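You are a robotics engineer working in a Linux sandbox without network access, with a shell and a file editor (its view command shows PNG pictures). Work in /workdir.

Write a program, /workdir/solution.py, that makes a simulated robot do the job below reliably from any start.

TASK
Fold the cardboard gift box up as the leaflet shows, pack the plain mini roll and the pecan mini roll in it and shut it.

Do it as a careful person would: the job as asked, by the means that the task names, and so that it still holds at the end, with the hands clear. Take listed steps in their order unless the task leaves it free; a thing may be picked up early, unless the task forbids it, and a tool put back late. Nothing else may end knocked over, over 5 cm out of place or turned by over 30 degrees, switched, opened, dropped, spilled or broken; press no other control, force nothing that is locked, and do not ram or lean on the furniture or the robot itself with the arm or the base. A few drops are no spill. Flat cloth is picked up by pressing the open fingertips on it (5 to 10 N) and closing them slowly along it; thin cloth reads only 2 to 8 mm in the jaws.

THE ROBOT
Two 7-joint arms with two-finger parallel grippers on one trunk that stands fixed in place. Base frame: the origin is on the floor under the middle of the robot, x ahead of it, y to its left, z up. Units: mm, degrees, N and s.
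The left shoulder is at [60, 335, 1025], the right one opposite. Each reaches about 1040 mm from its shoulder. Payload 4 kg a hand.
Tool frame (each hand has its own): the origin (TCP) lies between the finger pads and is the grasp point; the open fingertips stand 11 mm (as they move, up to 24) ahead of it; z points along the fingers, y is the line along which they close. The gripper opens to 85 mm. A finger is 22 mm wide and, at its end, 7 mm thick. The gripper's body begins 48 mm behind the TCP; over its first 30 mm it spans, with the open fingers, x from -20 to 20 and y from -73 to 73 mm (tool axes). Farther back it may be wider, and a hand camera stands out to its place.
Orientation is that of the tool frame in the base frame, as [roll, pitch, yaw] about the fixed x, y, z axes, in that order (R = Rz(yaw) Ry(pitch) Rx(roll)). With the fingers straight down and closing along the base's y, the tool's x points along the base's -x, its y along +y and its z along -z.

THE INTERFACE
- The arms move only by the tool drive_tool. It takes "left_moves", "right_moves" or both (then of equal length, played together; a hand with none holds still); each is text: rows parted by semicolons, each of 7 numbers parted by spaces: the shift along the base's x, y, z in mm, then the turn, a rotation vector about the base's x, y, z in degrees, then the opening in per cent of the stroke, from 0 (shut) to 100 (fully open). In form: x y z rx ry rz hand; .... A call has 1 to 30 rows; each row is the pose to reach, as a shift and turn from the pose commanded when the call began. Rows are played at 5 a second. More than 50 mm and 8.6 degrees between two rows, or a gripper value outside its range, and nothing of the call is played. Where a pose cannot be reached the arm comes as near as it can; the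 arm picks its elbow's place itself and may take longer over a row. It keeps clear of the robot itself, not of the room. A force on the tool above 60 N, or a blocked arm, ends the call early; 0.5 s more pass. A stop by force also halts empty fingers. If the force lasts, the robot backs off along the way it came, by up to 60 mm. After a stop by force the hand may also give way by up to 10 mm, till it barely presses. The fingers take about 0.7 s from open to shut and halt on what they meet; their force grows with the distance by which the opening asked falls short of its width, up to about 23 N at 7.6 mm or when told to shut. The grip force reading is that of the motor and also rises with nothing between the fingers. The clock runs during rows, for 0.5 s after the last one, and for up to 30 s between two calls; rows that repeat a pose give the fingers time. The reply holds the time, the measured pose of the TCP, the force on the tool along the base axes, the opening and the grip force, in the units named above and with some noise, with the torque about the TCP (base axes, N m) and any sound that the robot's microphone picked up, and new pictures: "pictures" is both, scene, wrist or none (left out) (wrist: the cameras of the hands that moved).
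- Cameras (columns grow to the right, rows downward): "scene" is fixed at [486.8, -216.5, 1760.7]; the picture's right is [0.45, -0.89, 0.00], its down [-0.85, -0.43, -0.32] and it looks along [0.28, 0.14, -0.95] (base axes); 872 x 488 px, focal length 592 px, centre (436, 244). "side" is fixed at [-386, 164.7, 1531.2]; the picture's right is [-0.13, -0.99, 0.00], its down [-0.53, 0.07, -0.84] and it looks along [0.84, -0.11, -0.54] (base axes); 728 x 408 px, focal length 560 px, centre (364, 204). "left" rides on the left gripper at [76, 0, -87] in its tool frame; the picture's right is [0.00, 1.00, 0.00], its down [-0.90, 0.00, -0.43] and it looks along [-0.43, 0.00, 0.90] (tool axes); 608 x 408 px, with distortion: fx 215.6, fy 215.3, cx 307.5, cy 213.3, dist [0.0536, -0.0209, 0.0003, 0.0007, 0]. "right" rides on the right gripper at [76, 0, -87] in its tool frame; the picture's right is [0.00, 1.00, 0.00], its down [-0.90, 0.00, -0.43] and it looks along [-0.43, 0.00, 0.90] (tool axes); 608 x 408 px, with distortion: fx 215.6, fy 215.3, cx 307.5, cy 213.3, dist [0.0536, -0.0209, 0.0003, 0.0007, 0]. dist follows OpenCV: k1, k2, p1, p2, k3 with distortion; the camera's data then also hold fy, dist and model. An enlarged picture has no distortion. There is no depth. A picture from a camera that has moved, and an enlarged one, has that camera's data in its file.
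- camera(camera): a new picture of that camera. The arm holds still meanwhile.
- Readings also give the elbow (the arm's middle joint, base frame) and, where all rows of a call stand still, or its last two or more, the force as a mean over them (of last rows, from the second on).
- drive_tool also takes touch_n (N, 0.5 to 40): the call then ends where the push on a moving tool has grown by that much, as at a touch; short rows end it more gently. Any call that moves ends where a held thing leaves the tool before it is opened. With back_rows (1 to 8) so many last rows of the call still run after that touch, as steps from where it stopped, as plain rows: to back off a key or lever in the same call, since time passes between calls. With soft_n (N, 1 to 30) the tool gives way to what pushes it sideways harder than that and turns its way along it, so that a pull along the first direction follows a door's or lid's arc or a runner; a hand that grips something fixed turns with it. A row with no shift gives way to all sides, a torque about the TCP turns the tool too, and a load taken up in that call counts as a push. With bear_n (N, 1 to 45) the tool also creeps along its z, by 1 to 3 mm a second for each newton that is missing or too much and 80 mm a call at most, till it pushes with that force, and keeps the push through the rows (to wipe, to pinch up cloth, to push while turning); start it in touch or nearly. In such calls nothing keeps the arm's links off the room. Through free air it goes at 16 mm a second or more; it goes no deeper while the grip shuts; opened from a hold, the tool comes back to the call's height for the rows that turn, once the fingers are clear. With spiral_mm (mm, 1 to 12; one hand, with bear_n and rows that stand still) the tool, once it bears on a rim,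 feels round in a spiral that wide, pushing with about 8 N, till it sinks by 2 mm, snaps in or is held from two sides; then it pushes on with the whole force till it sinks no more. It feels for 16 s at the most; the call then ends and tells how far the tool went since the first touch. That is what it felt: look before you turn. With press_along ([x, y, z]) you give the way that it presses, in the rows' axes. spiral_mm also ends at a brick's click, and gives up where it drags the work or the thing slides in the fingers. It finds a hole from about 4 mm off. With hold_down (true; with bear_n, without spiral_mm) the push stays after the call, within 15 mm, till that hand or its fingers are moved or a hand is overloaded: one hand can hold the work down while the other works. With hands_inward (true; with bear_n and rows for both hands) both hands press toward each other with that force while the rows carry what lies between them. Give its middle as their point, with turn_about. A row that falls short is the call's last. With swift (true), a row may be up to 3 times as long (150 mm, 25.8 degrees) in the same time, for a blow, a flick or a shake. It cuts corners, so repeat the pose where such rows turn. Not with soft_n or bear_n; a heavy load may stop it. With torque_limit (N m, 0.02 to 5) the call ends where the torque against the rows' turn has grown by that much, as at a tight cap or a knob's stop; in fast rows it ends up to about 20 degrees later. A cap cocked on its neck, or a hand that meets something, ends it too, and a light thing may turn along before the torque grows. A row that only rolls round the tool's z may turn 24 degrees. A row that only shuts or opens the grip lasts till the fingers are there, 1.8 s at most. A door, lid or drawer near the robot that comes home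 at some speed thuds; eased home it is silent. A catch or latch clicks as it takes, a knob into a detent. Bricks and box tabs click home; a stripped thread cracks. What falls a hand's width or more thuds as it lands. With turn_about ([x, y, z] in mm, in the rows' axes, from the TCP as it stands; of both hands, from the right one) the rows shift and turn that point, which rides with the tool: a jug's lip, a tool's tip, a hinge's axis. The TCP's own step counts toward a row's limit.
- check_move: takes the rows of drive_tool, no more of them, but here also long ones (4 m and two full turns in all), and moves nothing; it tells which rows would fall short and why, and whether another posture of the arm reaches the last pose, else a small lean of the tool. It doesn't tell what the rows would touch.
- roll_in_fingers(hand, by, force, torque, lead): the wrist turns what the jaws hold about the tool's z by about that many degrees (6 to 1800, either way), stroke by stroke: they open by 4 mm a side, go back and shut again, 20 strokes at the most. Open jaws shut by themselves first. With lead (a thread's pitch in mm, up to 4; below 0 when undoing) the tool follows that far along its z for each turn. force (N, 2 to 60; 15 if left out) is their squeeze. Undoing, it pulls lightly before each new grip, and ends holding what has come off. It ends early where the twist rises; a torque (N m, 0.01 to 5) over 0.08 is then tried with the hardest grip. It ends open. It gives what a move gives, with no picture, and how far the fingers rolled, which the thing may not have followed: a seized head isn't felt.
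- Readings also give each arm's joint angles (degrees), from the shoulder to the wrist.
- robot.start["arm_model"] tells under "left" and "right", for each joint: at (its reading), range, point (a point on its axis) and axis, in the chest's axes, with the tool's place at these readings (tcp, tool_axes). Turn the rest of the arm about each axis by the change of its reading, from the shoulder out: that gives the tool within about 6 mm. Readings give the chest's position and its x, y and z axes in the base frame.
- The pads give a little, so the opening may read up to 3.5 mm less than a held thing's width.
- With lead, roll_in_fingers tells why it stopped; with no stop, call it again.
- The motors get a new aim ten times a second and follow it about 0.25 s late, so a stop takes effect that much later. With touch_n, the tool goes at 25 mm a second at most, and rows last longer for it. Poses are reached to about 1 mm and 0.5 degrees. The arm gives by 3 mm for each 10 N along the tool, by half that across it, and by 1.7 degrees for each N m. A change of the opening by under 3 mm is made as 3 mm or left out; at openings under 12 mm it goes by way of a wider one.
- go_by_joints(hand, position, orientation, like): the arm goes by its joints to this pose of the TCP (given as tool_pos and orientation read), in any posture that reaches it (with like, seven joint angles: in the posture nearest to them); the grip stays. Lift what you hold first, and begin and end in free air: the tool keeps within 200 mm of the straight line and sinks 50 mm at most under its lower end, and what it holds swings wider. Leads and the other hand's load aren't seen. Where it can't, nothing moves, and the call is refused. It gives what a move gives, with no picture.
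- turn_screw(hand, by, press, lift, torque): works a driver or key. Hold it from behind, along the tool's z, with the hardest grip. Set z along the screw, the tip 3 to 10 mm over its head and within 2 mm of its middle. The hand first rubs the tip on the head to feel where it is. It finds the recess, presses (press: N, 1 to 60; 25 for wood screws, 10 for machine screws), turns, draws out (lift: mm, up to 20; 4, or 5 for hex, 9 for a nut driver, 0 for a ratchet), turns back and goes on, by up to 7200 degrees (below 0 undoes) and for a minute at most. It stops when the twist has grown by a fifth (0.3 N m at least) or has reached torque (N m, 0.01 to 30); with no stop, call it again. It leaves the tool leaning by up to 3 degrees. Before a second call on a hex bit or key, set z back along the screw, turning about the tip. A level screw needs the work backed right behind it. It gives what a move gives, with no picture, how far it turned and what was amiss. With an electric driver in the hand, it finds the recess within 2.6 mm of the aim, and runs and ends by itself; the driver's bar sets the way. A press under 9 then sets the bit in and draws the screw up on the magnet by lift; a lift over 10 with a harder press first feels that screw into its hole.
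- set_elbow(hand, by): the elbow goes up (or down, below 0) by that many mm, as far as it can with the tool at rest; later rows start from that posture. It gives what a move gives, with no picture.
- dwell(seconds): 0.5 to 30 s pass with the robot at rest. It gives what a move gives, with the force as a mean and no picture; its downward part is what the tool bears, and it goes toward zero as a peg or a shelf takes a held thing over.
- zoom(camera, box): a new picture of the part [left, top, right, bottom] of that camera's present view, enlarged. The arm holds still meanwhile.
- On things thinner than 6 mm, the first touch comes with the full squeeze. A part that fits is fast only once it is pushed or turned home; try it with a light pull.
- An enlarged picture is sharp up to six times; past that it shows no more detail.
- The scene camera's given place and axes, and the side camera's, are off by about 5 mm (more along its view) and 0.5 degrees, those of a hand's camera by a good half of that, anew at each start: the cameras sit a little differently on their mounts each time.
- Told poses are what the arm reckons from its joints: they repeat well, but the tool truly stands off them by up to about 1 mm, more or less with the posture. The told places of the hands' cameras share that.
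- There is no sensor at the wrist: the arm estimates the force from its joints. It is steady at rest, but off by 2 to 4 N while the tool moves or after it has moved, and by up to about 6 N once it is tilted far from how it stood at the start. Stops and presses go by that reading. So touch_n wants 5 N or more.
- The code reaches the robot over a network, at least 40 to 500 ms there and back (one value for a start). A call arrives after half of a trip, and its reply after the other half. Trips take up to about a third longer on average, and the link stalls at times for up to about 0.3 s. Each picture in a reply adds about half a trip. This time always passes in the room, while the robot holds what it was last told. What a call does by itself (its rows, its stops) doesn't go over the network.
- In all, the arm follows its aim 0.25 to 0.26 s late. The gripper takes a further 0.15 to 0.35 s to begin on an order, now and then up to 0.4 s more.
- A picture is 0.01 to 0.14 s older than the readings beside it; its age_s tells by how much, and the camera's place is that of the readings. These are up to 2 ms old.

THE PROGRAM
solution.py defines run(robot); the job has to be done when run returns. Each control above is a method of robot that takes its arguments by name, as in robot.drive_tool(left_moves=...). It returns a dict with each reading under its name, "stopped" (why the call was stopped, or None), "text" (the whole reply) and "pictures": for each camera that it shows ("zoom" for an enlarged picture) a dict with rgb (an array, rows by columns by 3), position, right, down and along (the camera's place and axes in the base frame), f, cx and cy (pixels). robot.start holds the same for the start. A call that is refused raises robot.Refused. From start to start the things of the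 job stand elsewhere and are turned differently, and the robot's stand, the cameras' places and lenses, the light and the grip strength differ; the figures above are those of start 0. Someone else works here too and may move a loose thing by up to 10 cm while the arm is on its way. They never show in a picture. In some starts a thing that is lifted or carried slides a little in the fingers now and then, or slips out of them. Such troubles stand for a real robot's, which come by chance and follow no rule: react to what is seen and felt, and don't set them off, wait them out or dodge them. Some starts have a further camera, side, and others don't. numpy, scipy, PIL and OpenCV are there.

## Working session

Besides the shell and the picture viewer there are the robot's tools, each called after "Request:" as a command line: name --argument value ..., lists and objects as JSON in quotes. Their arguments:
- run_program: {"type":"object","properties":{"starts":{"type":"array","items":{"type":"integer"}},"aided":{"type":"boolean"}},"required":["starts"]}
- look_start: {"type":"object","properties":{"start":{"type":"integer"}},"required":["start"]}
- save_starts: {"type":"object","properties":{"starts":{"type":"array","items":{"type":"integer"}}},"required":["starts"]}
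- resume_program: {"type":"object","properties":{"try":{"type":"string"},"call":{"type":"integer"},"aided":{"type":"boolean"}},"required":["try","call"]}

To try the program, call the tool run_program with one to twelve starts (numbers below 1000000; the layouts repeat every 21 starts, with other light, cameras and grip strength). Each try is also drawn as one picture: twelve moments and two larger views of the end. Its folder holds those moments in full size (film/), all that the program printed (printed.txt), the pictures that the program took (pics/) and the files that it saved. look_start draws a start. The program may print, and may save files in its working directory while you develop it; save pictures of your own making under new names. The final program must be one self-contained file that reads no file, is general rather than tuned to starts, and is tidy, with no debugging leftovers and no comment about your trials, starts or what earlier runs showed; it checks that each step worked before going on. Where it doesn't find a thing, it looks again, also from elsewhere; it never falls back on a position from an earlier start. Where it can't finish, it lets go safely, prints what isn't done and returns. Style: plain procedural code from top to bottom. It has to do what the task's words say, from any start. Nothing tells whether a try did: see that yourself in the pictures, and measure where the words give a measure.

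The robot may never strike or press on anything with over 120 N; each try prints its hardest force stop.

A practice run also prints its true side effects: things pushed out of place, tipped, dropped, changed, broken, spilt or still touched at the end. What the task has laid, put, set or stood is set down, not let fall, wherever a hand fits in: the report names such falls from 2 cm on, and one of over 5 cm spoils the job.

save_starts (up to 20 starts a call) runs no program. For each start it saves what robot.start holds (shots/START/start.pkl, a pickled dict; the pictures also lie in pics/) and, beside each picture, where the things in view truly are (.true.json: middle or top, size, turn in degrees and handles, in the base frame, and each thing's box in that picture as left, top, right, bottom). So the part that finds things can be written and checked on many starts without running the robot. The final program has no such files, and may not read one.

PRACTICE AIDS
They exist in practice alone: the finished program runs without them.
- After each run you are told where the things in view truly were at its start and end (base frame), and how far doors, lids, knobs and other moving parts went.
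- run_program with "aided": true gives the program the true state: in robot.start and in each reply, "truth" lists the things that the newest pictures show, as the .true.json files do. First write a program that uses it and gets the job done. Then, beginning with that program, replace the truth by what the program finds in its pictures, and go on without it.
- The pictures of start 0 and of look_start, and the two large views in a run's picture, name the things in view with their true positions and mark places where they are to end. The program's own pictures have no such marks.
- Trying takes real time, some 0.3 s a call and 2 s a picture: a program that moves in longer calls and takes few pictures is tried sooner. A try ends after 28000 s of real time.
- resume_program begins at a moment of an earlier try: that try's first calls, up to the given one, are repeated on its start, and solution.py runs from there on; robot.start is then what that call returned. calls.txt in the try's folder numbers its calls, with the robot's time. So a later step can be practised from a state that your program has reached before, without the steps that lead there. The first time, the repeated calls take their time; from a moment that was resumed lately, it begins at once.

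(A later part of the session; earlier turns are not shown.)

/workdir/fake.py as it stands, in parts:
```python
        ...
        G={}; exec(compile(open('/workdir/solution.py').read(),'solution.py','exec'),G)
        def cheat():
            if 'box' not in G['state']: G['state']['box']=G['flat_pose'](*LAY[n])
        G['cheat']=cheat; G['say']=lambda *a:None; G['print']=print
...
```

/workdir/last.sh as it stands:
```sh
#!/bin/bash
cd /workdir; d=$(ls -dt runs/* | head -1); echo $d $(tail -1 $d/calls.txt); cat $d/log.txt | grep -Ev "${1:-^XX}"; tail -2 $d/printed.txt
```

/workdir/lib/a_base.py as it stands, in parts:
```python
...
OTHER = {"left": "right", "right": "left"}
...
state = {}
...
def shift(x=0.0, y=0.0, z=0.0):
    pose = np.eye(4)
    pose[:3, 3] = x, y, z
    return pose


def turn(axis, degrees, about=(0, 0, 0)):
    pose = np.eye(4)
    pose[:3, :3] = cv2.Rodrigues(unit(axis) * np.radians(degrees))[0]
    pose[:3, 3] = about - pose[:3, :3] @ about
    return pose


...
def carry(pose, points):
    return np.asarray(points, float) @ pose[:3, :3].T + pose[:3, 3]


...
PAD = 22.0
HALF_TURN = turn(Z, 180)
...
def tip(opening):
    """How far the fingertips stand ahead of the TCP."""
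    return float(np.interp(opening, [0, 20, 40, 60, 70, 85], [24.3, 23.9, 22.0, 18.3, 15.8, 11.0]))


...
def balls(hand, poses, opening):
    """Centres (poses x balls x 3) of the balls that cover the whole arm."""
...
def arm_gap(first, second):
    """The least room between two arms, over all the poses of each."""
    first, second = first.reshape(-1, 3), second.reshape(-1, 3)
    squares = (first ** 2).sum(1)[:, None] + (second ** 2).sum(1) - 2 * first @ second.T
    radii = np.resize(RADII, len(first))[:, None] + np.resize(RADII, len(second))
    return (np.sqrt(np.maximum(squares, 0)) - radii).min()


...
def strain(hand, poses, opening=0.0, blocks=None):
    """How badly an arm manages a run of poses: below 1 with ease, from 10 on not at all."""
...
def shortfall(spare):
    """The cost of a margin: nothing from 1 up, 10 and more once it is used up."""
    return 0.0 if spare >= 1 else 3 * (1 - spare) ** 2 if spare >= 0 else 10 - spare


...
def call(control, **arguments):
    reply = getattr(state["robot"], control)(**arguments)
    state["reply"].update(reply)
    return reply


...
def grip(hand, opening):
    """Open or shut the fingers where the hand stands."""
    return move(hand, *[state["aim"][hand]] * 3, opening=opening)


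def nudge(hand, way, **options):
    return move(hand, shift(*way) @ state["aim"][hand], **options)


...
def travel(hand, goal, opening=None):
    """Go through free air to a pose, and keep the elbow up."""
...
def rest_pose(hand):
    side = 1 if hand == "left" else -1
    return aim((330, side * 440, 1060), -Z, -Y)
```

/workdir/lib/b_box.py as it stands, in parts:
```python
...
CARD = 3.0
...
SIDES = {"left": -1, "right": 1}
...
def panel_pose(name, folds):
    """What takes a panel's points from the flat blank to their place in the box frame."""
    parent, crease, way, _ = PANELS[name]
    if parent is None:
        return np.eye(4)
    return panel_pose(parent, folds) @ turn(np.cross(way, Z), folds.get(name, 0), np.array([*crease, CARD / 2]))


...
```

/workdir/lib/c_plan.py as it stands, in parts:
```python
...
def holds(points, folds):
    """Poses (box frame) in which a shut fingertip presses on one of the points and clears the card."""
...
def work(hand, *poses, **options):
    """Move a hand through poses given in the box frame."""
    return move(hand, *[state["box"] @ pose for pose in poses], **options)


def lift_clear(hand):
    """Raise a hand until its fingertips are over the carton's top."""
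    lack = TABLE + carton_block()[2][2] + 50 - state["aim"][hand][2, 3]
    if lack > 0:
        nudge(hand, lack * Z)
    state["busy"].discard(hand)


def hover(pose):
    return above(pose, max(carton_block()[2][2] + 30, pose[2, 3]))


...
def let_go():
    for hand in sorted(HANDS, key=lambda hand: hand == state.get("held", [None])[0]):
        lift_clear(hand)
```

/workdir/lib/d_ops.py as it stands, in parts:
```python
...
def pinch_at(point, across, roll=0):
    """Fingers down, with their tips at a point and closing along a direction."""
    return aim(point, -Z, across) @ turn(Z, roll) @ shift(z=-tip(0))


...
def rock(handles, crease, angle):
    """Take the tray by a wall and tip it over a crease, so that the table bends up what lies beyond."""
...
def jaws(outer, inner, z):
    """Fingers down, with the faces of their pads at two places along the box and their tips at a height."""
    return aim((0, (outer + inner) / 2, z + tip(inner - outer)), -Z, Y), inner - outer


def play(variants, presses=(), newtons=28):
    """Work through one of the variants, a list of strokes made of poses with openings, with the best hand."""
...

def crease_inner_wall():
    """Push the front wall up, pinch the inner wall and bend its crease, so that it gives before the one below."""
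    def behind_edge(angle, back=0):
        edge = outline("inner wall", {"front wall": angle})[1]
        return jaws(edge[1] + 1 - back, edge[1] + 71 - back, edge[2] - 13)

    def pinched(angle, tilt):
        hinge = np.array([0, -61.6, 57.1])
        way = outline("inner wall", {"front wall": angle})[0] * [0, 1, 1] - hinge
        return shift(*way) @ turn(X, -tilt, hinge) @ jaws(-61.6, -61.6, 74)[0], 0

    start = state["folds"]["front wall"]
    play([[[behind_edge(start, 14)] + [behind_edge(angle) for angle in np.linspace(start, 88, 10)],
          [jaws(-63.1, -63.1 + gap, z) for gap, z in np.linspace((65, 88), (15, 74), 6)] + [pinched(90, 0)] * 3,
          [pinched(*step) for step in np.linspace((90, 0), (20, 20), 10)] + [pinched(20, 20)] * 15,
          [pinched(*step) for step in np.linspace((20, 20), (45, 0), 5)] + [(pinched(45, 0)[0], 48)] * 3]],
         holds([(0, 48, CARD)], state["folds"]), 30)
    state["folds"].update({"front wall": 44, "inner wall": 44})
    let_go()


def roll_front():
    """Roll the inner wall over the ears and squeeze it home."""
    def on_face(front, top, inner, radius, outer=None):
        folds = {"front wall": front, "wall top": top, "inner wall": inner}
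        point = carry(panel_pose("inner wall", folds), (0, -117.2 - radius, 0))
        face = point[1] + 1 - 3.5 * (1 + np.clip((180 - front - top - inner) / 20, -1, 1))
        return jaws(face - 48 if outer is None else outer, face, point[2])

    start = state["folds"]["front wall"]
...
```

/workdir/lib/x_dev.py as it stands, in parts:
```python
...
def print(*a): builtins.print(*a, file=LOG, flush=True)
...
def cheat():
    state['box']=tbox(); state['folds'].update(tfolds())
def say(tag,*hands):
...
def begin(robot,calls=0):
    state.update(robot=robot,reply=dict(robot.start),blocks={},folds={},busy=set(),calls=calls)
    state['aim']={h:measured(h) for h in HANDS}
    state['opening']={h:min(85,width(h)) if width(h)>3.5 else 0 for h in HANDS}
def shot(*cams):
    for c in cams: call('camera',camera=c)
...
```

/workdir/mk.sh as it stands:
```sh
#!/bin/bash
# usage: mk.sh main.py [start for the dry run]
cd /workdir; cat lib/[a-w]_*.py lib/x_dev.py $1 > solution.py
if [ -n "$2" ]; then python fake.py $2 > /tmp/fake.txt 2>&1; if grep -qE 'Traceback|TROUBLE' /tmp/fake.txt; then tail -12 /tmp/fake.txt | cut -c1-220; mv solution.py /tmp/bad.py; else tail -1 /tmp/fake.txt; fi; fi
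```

Request:
resume_program --try "048_start9" --call 134 --aided true

```text
start 9: the program ran to its end; ended at 468 s after 70 calls; force stops 0; side effects: none; picture: runs/049_start9/film.png
truly, at the start (base frame, mm): cardboard gift box middle [453.0, -201.0, 741.0], turned -28.0 degrees; plain mini roll middle [692.0, -737.0, 767.0], turned 148.0 degrees; cardboard gift box inside top [453.0, -199.0, 743.0], turned -28.0 degrees; pecan mini roll middle [557.0, -652.0, 767.0], turned 148.0 degrees; cardboard gift box left back ear middle [397.0, -74.0, 741.0], turned to 0.0 degrees (shut 90.0, open 0.0); cardboard gift box left lid wing middle [446.0, -5.0, 741.0], turned to 0.0 degrees (shut 90.0, open 0.0); cardboard gift box left side middle [356.0, -150.0, 741.0], turned to 0.0 degrees (shut 90.0, open 0.0); cardboard gift box back wall middle [493.0, -124.0, 741.0], turned to -0.0 degrees (shut 90.0, open 0.0); cardboard gift box lid middle [531.0, -53.0, 741.0], turned to -0.0 degrees (shut 90.0, open 0.0); cardboard gift box lid flap middle [566.0, 15.0, 741.0], turned to 0.0 degrees (shut 90.0, open 0.0); cardboard gift box inner wall middle [387.0, -326.0, 741.0], turned to -0.0 degrees (shut 90.0, open 0.0); cardboard gift box left front ear middle [316.0, -227.0, 741.0], turned to -0.0 degrees (shut 90.0, open 0.0); cardboard gift box wall top middle [399.0, -302.0, 741.0], turned to -0.0 degrees (shut 90.0, open 0.0); cardboard gift box right lid wing middle [618.0, -95.0, 741.0], turned to 0.0 degrees (shut 90.0, open 0.0); cardboard gift box front wall middle [412.0, -277.0, 741.0], turned to -0.0 degrees (shut 90.0, open 0.0); cardboard gift box right back ear middle [588.0, -175.0, 741.0], turned to 0.0 degrees (shut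 90.0, open 0.0)
truly, at the end (base frame, mm): cardboard gift box middle [455.0, -214.0, 741.0], turned -28.0 degrees; plain mini roll middle [692.0, -737.0, 767.0], turned 148.0 degrees; cardboard gift box inside top [455.0, -212.0, 743.0], turned -28.0 degrees; pecan mini roll middle [557.0, -652.0, 767.0], turned 148.0 degrees; cardboard gift box wall top middle [427.0, -265.0, 791.0], turned to 83.4 degrees (shut 90.0, open 0.0); cardboard gift box inner wall middle [429.0, -262.0, 767.0], turned to 95.7 degrees (shut 90.0, open 0.0); cardboard gift box left front ear middle [379.0, -239.0, 766.0], turned to 89.6 degrees (shut 90.0, open 0.0); cardboard gift box front wall middle [425.0, -268.0, 766.0], turned to 89.4 degrees (shut 90.0, open 0.0); cardboard gift box left side middle [381.0, -174.0, 766.0], turned to 89.7 degrees (shut 90.0, open 0.0); cardboard gift box right front ear middle [475.0, -291.0, 766.0], turned to 89.6 degrees (shut 90.0, open 0.0); cardboard gift box left back ear middle [433.0, -134.0, 766.0], turned to 86.2 degrees (shut 90.0, open 0.0); cardboard gift box right side middle [529.0, -254.0, 766.0], turned to 89.7 degrees (shut 90.0, open 0.0); cardboard gift box right back ear middle [533.0, -188.0, 766.0], turned to 86.1 degrees (shut 90.0, open 0.0); cardboard gift box back wall middle [495.0, -139.0, 750.0], turned to 19.0 degrees (shut 90.0, open 0.0); cardboard gift box left lid wing middle [461.0, -37.0, 794.0], turned to 93.2 degrees (shut 90.0, open 0.0); cardboard gift box lid middle [532.0, -72.0, 776.0], turned to -0.1 degrees (shut 90.0, open 0.0)
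truly, parts that move: cardboard gift box left back ear turns from 90 (shut) to 0 (open) degrees: 0 at the start, 0 to 86.9 on the way, 86.2 at the end; cardboard gift box left lid wing turns from 90 (shut) to 0 (open) degrees: 0 at the start, 0 to 159 on the way, 93.2 at the end; cardboard gift box left side turns from 90 (shut) to 0 (open) degrees: 0 at the start, 0 to 89.8 on the way, 89.7 at the end; cardboard gift box back wall turns from 90 (shut) to 0 (open) degrees: -0 at the start, -1 to 46.3 on the way, 19 at the end; cardboard gift box lid turns from 90 (shut) to 0 (open) degrees: -0 at the start, -0.1 to 5.3 on the way, -0.1 at the end; cardboard gift box lid flap turns from 90 (shut) to 0 (open) degrees: 0 at the start, 0 to 166.6 on the way, 97.9 at the end; cardboard gift box inner wall turns from 90 (shut) to 0 (open) degrees: -0 at the start, -0 to 136.3 on the way, 95.7 at the end; cardboard gift box left front ear turns from 90 (shut) to 0 (open) degrees: -0 at the start, -0 to 90 on the way, 89.6 at the end
```

```bash
cd /workdir; ./last.sh '^(near|bear|110)'
```

```text
runs/049_start9 204 467.8 s drive_tool
PLAN cost 1.0 left 180 [[0.7, -0.0, -0.7], [-59.4, 130.0, 28.0]]
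peak #150 | l[ -2. 179.  30.] e[-2.4 -8.2 -5.8] F[ 1.8 -1.5  3.4] w16.0 | box[-1. -0.  2.] y0 t0 FL=167
done #153 | box[-1. -0.  2.] y0 t0 FL=98
PLAN cost 0.2 left 180 [[0.0, 0.7, -0.7], [50.0, 125.6, 28.0]]
peak #170 | l[-44. 181.  38.] e[ 3.3 -1.8 -4.6] F[0.8 0.7 2.9] w15.7 | box[-1.  1.  2.] y0 t0 LW=159
done #173 | box[-3.  0.  2.] y0 t0 LW=93
PLAN cost 0.3 right 0 [[0.0, 0.7, -0.7], [-50.0, 125.6, 28.0]]
peak #189 | r[ 38. 183.  34.] e[-9.1 -0.4 -7.8] F[-1.2  0.8  1.5] w14.7 | box[1. 0. 2.] y0 t0 RW=169
done #192 | box[1. 0. 2.] y0 t0 RW=99
PLAN cost 0.0 left (1, 180) None
pinch #198 | l[-30. -58.  47.] e[-0.2 -0.1  0.6] F[ 0.   0.6 -0.3] w9.6 | box[-1.  1.  2.] y0 t0 IW=94 FW=90
half #199 | l[-30. -31.  90.] e[-0.   0.5  1.6] F[0.4 1.6 2. ] w9.6 | box[ 0.  8. 27.] y0 t20 BW=15 LID=5
peak #201 | l[-30.  21. 122.] e[-0.2  0.4  0.9] F[0.2 0.3 2.2] w9.6 | box[-0. 25. 49.] y0 t48 BW=46 LID=2
down #203 | l[-31. -58.  47.] e[-0.6  0.3  1.1] F[1.3 1.3 0.8] w30.4 | box[-1.  1.  1.] y0 t0 WT=83 IW=96 BW=19 LID=-0
done #204 | box[0. 0. 1.] y0 t0
```

```bash
cd /workdir; cat >> lib/d_ops.py <<'E'


def shut_lid():
    """Push the back wall up, and the lid over and down."""
    def on_lid(back, lid, radius, press=0):
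        point = carry(panel_pose("lid", {"back wall": back, "lid": lid}), (0, 110.6 + radius, 0))
        edge = np.clip((180 - back - lid) / 20, -1, 1) * PAD / 2
        return shift(z=-press) @ pinch_at(point + edge * Y, X), 0

    def behind(back, gap=0):
        return shift(0, gap, -12) @ on_lid(back, 0, 114.7)[0], 0

    start = state["folds"]["back wall"]
    play([[[behind(start, 14)] + [behind(back) for back in np.linspace(start, 88, 14)],
           [on_lid(90, lid, 100) for lid in np.linspace(8, 40, 6)],
           [on_lid(90, lid, 100) for lid in np.linspace(45, 60, 5)],
           [on_lid(90, lid, 100) for lid in np.linspace(62, 75, 6)],
           [on_lid(90, lid, 100) for lid in np.linspace(77, 90, 6)],
           [on_lid(90, 90, 100, press) for press in (2, 4, 6, 8, 8, 8, 8, 8, 8)],
           [on_lid(90, 90, 100, 8)] * 28,
           [on_lid(90, 90, 100, press) for press in (4, 0, -4, -8)]]],
         [p for p in holds([(x, -60, 52) for x in (-60, 0, 60)], {**state["folds"], "back wall": 90, "lid": 75}) if p[1, 2] > 0.3], 14)
    state["folds"].update({"back wall": 90, "lid": 90})
    let_go()
    call("dwell", seconds=5)
    shot("scene")
    say('done')
E
cat > src/e23.py <<'E'
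def run(robot):
    begin(robot,204); state['folds']={'left side':89,'right side':90,'left front ear':90,'right front ear':90,'left back ear':86,'right back ear':86,'front wall':90,'wall top':86,'inner wall':94,'flap':98,'left wing':93,'right wing':99,'back wall':19}; cheat()
    shut_lid()
E
./mk.sh src/e23.py 9
```

```text
start 9 calls 16 sim 45 cpu 0.1
```

Request:
resume_program --try "049_start9" --call 204 --aided true

```text
start 9: the program ran to its end; ended at 515 s after 19 calls; force stops 0; side effects: gift box lid is still touched; picture: runs/050_start9/film.png
truly, at the start (base frame, mm): cardboard gift box middle [453.0, -201.0, 741.0], turned -28.0 degrees; plain mini roll middle [692.0, -737.0, 767.0], turned 148.0 degrees; cardboard gift box inside top [453.0, -199.0, 743.0], turned -28.0 degrees; pecan mini roll middle [557.0, -652.0, 767.0], turned 148.0 degrees; cardboard gift box left back ear middle [397.0, -74.0, 741.0], turned to 0.0 degrees (shut 90.0, open 0.0); cardboard gift box left lid wing middle [446.0, -5.0, 741.0], turned to 0.0 degrees (shut 90.0, open 0.0); cardboard gift box left side middle [356.0, -150.0, 741.0], turned to 0.0 degrees (shut 90.0, open 0.0); cardboard gift box back wall middle [493.0, -124.0, 741.0], turned to -0.0 degrees (shut 90.0, open 0.0); cardboard gift box lid middle [531.0, -53.0, 741.0], turned to -0.0 degrees (shut 90.0, open 0.0); cardboard gift box lid flap middle [566.0, 15.0, 741.0], turned to 0.0 degrees (shut 90.0, open 0.0); cardboard gift box inner wall middle [387.0, -326.0, 741.0], turned to -0.0 degrees (shut 90.0, open 0.0); cardboard gift box left front ear middle [316.0, -227.0, 741.0], turned to -0.0 degrees (shut 90.0, open 0.0); cardboard gift box wall top middle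 [399.0, -302.0, 741.0], turned to -0.0 degrees (shut 90.0, open 0.0); cardboard gift box right lid wing middle [618.0, -95.0, 741.0], turned to 0.0 degrees (shut 90.0, open 0.0); cardboard gift box front wall middle [412.0, -277.0, 741.0], turned to -0.0 degrees (shut 90.0, open 0.0); cardboard gift box right back ear middle [588.0, -175.0, 741.0], turned to 0.0 degrees (shut 90.0, open 0.0)
truly, at the end (base frame, mm): cardboard gift box middle [450.0, -214.0, 741.0], turned -22.0 degrees; plain mini roll middle [692.0, -737.0, 767.0], turned 148.0 degrees; cardboard gift box inside top [450.0, -213.0, 743.0], turned -22.0 degrees; pecan mini roll middle [557.0, -652.0, 767.0], turned 148.0 degrees; cardboard gift box lid flap middle [432.0, -258.0, 795.0], turned to 97.7 degrees (shut 90.0, open 0.0); cardboard gift box wall top middle [428.0, -269.0, 791.0], turned to 83.2 degrees (shut 90.0, open 0.0); cardboard gift box lid middle [453.0, -206.0, 803.0], turned to 81.1 degrees (shut 90.0, open 0.0); cardboard gift box inner wall middle [429.0, -265.0, 767.0], turned to 95.9 degrees (shut 90.0, open 0.0); cardboard gift box front wall middle [426.0, -272.0, 766.0], turned to 89.5 degrees (shut 90.0, open 0.0); cardboard gift box right lid wing middle [522.0, -241.0, 786.0], turned to 98.9 degrees (shut 90.0, open 0.0); cardboard gift box left lid wing middle [378.0, -182.0, 786.0], turned to 92.8 degrees (shut 90.0, open 0.0); cardboard gift box right side middle [528.0, -246.0, 766.0], turned to 89.7 degrees (shut 90.0, open 0.0); cardboard gift box left side middle [372.0, -182.0, 766.0], turned to 89.6 degrees (shut 90.0, open 0.0); cardboard gift box back wall middle [474.0, -156.0, 766.0], turned to 86.3 degrees (shut 90.0, open 0.0); cardboard gift box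 right back ear middle [524.0, -182.0, 766.0], turned to 89.3 degrees (shut 90.0, open 0.0); cardboard gift box left back ear middle [420.0, -139.0, 766.0], turned to 89.3 degrees (shut 90.0, open 0.0)
truly, parts that move: cardboard gift box left back ear turns from 90 (shut) to 0 (open) degrees: 0 at the start, 0 to 90.1 on the way, 89.3 at the end; cardboard gift box left lid wing turns from 90 (shut) to 0 (open) degrees: 0 at the start, 0 to 159 on the way, 92.8 at the end; cardboard gift box left side turns from 90 (shut) to 0 (open) degrees: 0 at the start, 0 to 89.7 on the way, 89.6 at the end; cardboard gift box back wall turns from 90 (shut) to 0 (open) degrees: -0 at the start, -0.2 to 90.5 on the way, 86.3 at the end; cardboard gift box lid turns from 90 (shut) to 0 (open) degrees: -0 at the start, -0.1 to 93.1 on the way, 81.1 at the end; cardboard gift box lid flap turns from 90 (shut) to 0 (open) degrees: 0 at the start, 0 to 166.6 on the way, 97.7 at the end; cardboard gift box inner wall turns from 90 (shut) to 0 (open) degrees: -0 at the start, -0 to 95.9 on the way, 95.9 at the end; cardboard gift box left front ear turns from 90 (shut) to 0 (open) degrees: -0 at the start, -0 to -0 on the way, -0 at the end
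```

```bash
cd /workdir; ./last.sh
```

```text
runs/050_start9 223 514.9 s camera
PLAN cost 1.7 left (0, 0) [[-0.4, 0.6, -0.7], [64.7, -68.1, 77.0]]
s0 #212 | l[ -0.  79. 177.] e[-0.4 -0.5 -0.2] F[2.7 2.  1.1] w0.0 | box[-1. -0.  2.] y0 t1 FL=98 WT=83 LID=10 FW=90 IW=96 RS=90 RW=99 LW=93 RBE=89 BW=81 LBE=89 LS=90
s1 #213 | l[  0.   9. 152.] e[ 0.  -0.2 -0.5] F[0.5 0.7 2. ] w0.0 | box[-1. -0.  2.] y0 t0 LID=39 BW=90
s2 #214 | l[ -0. -12. 130.] e[-0.1  1.   3.5] F[-2.7  5.1  6.3] w0.0 | box[-1. -0.  2.] y0 t1 LID=57
s3 #215 | l[  1. -20. 130.] e[ 1.2  6.  28.1] F[-15.1  16.5  36.9] w0.0 | box[ 1. -3.  5.] y1 t4 FW=89
s4 #216 | l[  0. -39.  76.] e[ 0.1 -0.7  0.1] F[-0.1  1.4  0.9] w0.0 | box[-3. -4.  1.] y5 t0 LID=89
s5 #217 | l[  0. -39.  70.] e[ 0.1 -0.7  1.9] F[0.1 0.  3.6] w0.0 | box[-3. -4.  1.] y6 t0 LID=93
s6 #218 | l[  0. -39.  70.] e[ 0.1 -0.7  1.9] F[-0.   0.1  3.4] w0.0 | box[-3. -4.  1.] y6 t0
s7 #219 | l[  1. -40.  84.] e[ 0.7 -1.3 -0.4] F[ 1.  -1.5  0.4] w0.0 | box[-3. -4.  1.] y6 t0 LID=87 BW=89
done #223 | box[-4. -2.  1.] y6 t0 LID=81 BW=86
```

```bash
cd /workdir; cat > src/e24.py <<'E'
def run(robot):
    begin(robot,223); cheat(); say('a')
    for k in range(3):
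        nudge('left',20*Z); shot('scene'); say('up','left')
    travel('left',rest_pose('left')); travel('right',rest_pose('right'))
    shot('scene'); say('b')
    call('dwell',seconds=30); shot('scene'); say('c')
E
./mk.sh src/e24.py
```

```text
(no output)
```

Request:
resume_program --try "050_start9" --call 223 --aided true

```text
start 9: the program ran to its end; ended at 559 s after 12 calls; force stops 0; side effects: none; picture: runs/051_start9/film.png
truly, at the start (base frame, mm): cardboard gift box middle [453.0, -201.0, 741.0], turned -28.0 degrees; plain mini roll middle [692.0, -737.0, 767.0], turned 148.0 degrees; cardboard gift box inside top [453.0, -199.0, 743.0], turned -28.0 degrees; pecan mini roll middle [557.0, -652.0, 767.0], turned 148.0 degrees; cardboard gift box left back ear middle [397.0, -74.0, 741.0], turned to 0.0 degrees (shut 90.0, open 0.0); cardboard gift box left lid wing middle [446.0, -5.0, 741.0], turned to 0.0 degrees (shut 90.0, open 0.0); cardboard gift box left side middle [356.0, -150.0, 741.0], turned to 0.0 degrees (shut 90.0, open 0.0); cardboard gift box back wall middle [493.0, -124.0, 741.0], turned to -0.0 degrees (shut 90.0, open 0.0); cardboard gift box lid middle [531.0, -53.0, 741.0], turned to -0.0 degrees (shut 90.0, open 0.0); cardboard gift box lid flap middle [566.0, 15.0, 741.0], turned to 0.0 degrees (shut 90.0, open 0.0); cardboard gift box inner wall middle [387.0, -326.0, 741.0], turned to -0.0 degrees (shut 90.0, open 0.0); cardboard gift box left front ear middle [316.0, -227.0, 741.0], turned to -0.0 degrees (shut 90.0, open 0.0); cardboard gift box wall top middle [399.0, -302.0, 741.0], turned to -0.0 degrees (shut 90.0, open 0.0); cardboard gift box right lid wing middle [618.0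, -95.0, 741.0], turned to 0.0 degrees (shut 90.0, open 0.0); cardboard gift box front wall middle [412.0, -277.0, 741.0], turned to -0.0 degrees (shut 90.0, open 0.0); cardboard gift box right back ear middle [588.0, -175.0, 741.0], turned to 0.0 degrees (shut 90.0, open 0.0)
truly, at the end (base frame, mm): cardboard gift box middle [450.0, -213.0, 741.0], turned -22.0 degrees; plain mini roll middle [692.0, -737.0, 767.0], turned 148.0 degrees; cardboard gift box inside top [451.0, -212.0, 743.0], turned -22.0 degrees; pecan mini roll middle [557.0, -652.0, 767.0], turned 148.0 degrees; cardboard gift box wall top middle [428.0, -268.0, 791.0], turned to 83.2 degrees (shut 90.0, open 0.0); cardboard gift box lid flap middle [467.0, -173.0, 880.0], turned to 97.7 degrees (shut 90.0, open 0.0); cardboard gift box front wall middle [427.0, -271.0, 766.0], turned to 89.5 degrees (shut 90.0, open 0.0); cardboard gift box inner wall middle [429.0, -264.0, 767.0], turned to 95.9 degrees (shut 90.0, open 0.0); cardboard gift box right front ear middle [479.0, -288.0, 766.0], turned to 89.6 degrees (shut 90.0, open 0.0); cardboard gift box left lid wing middle [400.0, -129.0, 832.0], turned to 92.8 degrees (shut 90.0, open 0.0); cardboard gift box left side middle [372.0, -182.0, 766.0], turned to 89.6 degrees (shut 90.0, open 0.0); cardboard gift box right lid wing middle [544.0, -187.0, 832.0], turned to 98.9 degrees (shut 90.0, open 0.0); cardboard gift box lid middle [479.0, -142.0, 834.0], turned to 54.8 degrees (shut 90.0, open 0.0); cardboard gift box right side middle [528.0, -245.0, 766.0], turned to 89.7 degrees (shut 90.0, open 0.0); cardboard gift box left back ear middle [420.0, -137.0, 766.0], turned to 87.1 degrees (shut 90.0, open 0.0); cardboard gift box right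 back ear middle [525.0, -180.0, 766.0], turned to 87.1 degrees (shut 90.0, open 0.0)
truly, parts that move: cardboard gift box left back ear turns from 90 (shut) to 0 (open) degrees: 0 at the start, 0 to 90 on the way, 87.1 at the end; cardboard gift box left lid wing turns from 90 (shut) to 0 (open) degrees: 0 at the start, 0 to 93.2 on the way, 92.8 at the end; cardboard gift box left side turns from 90 (shut) to 0 (open) degrees: 0 at the start, 0 to 89.7 on the way, 89.6 at the end; cardboard gift box back wall turns from 90 (shut) to 0 (open) degrees: -0 at the start, -0 to 90.5 on the way, 50.8 at the end; cardboard gift box lid turns from 90 (shut) to 0 (open) degrees: -0 at the start, -0.1 to 93.1 on the way, 54.8 at the end; cardboard gift box lid flap turns from 90 (shut) to 0 (open) degrees: 0 at the start, 0 to 98.2 on the way, 97.7 at the end; cardboard gift box inner wall turns from 90 (shut) to 0 (open) degrees: -0 at the start, -0 to 95.9 on the way, 95.9 at the end; cardboard gift box left front ear turns from 90 (shut) to 0 (open) degrees: -0 at the start, -0 to -0 on the way, -0 at the end
```

```bash
cd /workdir; ./last.sh
```

```text
runs/051_start9 235 558.7 s camera
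a #223 | box[0. 0. 1.] y0 t0 FL=98 WT=83 LID=81 IW=96 RFE=90 FW=90 RW=99 LW=93 RS=90 LS=90 BW=86 RBE=89
up #225 | l[  0. -37. 121.] e[ 0.3 -0.7  0.3] F[-1.2  0.6 -0.7] w0.0 | box[0. 0. 1.] y0 t0 LID=72 BW=85
up #227 | l[  0. -37. 140.] e[ 0.3 -0.2 -0.2] F[ 0.8 -0.3  0.7] w0.0 | box[-0.  1.  1.] y0 t0 LID=55 RBE=87 LBE=87
up #229 | l[  0. -37. 160.] e[ 0.4 -0.6 -0.4] F[1.3 1.2 1.1] w0.0 | box[-0.  1.  1.] y0 t0
b #233 | box[-0.  1.  1.] y0 t0
c #235 | box[-0.  1.  1.] y0 t0
```

```bash
cd /workdir; python - <<'E'
s=open('lib/d_ops.py').read()
a=s.index('def crease_inner_wall'); b=s.index('def roll_front')
s=s[:a]+'''# The two long strips: the way they lie, and how far their last crease and their edge are from the base.
STRIPS = {"front wall": (np.eye(4), 55.6, 101.9), "back wall": (HALF_TURN, 162.1, 204.3)}


def stand_up(wall, depth):
    """Strokes that push a strip upright with one pad and pinch it, so far below its edge."""
    side, _, length = STRIPS[wall]

    def behind_edge(angle, back=0):
        y, z = -60.6 - length * np.cos(np.radians(angle)) - back, length * np.sin(np.radians(angle)) - 11.5
        return jaws(y, y + 70, z)

    start = state["folds"][wall]
    strokes = [[behind_edge(start, 16)] + [behind_edge(angle) for angle in np.linspace(start, 89, 12)],
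               [jaws(-63.1, -63.1 + gap, length - below) for gap, below in np.linspace((65, 13), (15, 24), 6)]
               + [jaws(-63.1, -48.1, length - below) for below in np.linspace(24, depth, 4)]
               + [jaws(-61.6, -61.6, length - depth)] * 3]
    return placed(side, strokes)


def placed(pose, strokes):
    return [[(pose @ part, opening) for part, opening in stroke] for stroke in strokes]


def crease(wall, low, tilt):
    """Strokes that stand a strip up, pinch its last panel and bend that in by swinging the strip out under it."""
    side, radius, length = STRIPS[wall]

    def pinched(angle, lean, opening=0):
        hinge = np.array([0, -61.6, 1.5 + radius])
        way = carry(turn(X, 90 - angle, np.array([0, -61.6, 1.5])), hinge) - hinge
        return shift(*way) @ turn(X, -lean, hinge) @ jaws(-61.6, -61.6, length - 28)[0], opening

    return stand_up(wall, 28) + placed(side, [
        [pinched(*step) for step in np.linspace((90, 0), (low, tilt), 12)] + [pinched(low, tilt)] * 15,
        [pinched(*step) for step in np.linspace((low, tilt), (44, 0), 5)] + [pinched(44, 0, 48)] * 3])


def fold_wing(side):
    s = SIDES[side]

    def pushing(angle, clear=0):
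        cos, sin = np.cos(np.radians(angle)), np.sin(np.radians(angle))
        normal = np.array([s * sin, cos, 0])
        point = np.array([79.5 * s, 61.7, 130]) + 32 * np.array([s * cos, -sin, 0]) + (1.5 + clear) * normal
        return pinch_at(point + np.clip(normal * 3, -1, 1) * [8, 11, 0], X)

    def leaning(lean, place):
        return [[(shift(-s * place) @ turn(Y, -s * lean, carry(pose, (0, 0, tip(opening)))) @ pose, opening)
                 for pose, opening in stroke] for stroke in stand_up("back wall", 52)]

    clamp = play([leaning(lean, 10) for lean in (35,)], holds([(0, -25, CARD), (40 * s, -20, CARD)], state["folds"]), 24)
    state["folds"].update({"back wall": 90})
    nudge(clamp, -4 * Z); say('down', clamp)
    hand = OTHER[clamp]
    lift_clear(hand)
    poses = [pushing(0, 14)] + [pushing(a) for a in np.linspace(0, 158, 20)]
    working = balls(clamp, state["aim"][clamp], 0)
    def cost(way):
        run = state["box"] @ np.array(way)
        return strain(hand, run) + shortfall((arm_gap(working, balls(hand, run, 0)) - 8) / 50)
    poses = min(([turn(Y, s * lean, carry(pose, (0, 0, tip(0)))) @ pose @ turn(Z, roll) for pose in poses] for roll in (0, 180) for lean in (0, 20)), key=cost)
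    print('cost', cost(poses), poses[0][:3, 2])
    travel(hand, state["box"] @ hover(poses[0]), 0)
    work(hand, *poses[:6]); say('a', hand, clamp)
    work(hand, *poses[6:13]); say('b', hand, clamp)
    work(hand, *poses[13:])
    call("dwell", seconds=5); say('peak', hand, clamp)
    work(hand, *poses[:8:-1]); say('back', hand)
    state["folds"][side + " wing"] = 92
    lift_clear(hand)
    travel(hand, rest_pose(hand))
    nudge(clamp, 4 * Z)
    grip(clamp, 15)
    nudge(clamp, 30 * Z)
    grip(clamp, 60)
    work(clamp, *[shift(0, 20 * k, -4 * k) @ np.linalg.inv(state["box"]) @ state["aim"][clamp] for k in range(1, 7)])
    state["folds"]["back wall"] = 51
    let_go(); shot('scene')
    say('done')


'''+s[b:]
open('lib/d_ops.py','w').write(s)
E
cat > src/e25.py <<'E'
def run(robot):
    begin(robot,134); state['folds']={'left side':89,'right side':90,'left front ear':90,'right front ear':90,'left back ear':86,'right back ear':86,'front wall':90,'wall top':86,'inner wall':94}; cheat()
    rock([((x,-58,22),10) for x in (0,-30,30)],61.7,50); shot('scene'); cheat()
    fold_wing('left'); cheat()
    fold_wing('right'); cheat()
    play([crease('back wall',22,35)],holds([(0,-25,CARD)],state['folds']),24)
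    let_go(); shot('scene'); say('done')
E
sed -i "s/def cheat():\$/def cheat():/; s/            if 'box' not in G\['state'\]: G\['state'\]\['box'\]=G\['flat_pose'\](\*LAY\[n\])/&\n            G['state']['folds'].setdefault('back wall',19)/" fake.py; ./mk.sh src/e25.py 9; cat /tmp/fake.txt
```

```text
start 9 calls 70 sim 171 cpu 0.4
PLAN cost 0.0 left (0, 180) None
PLAN cost 3.4 right (0, 0) [[0.2, -0.4, -0.9], [-41.3, -17.7, 29.5]]
cost 0.06203237249031586 [ 0.3  0.  -0.9]
PLAN cost 3.0 left (0, 0) [[-0.5, 0.0, -0.9], [42.6, -20.0, 29.5]]
cost 0.16895688260147756 [-0.3  0.  -0.9]
PLAN cost 1.9 right (0, 0) [[0.5, -0.0, -0.9], [-2.6, -25.0, 29.5]]
start 9 calls 70 sim 171 cpu 0.4
```

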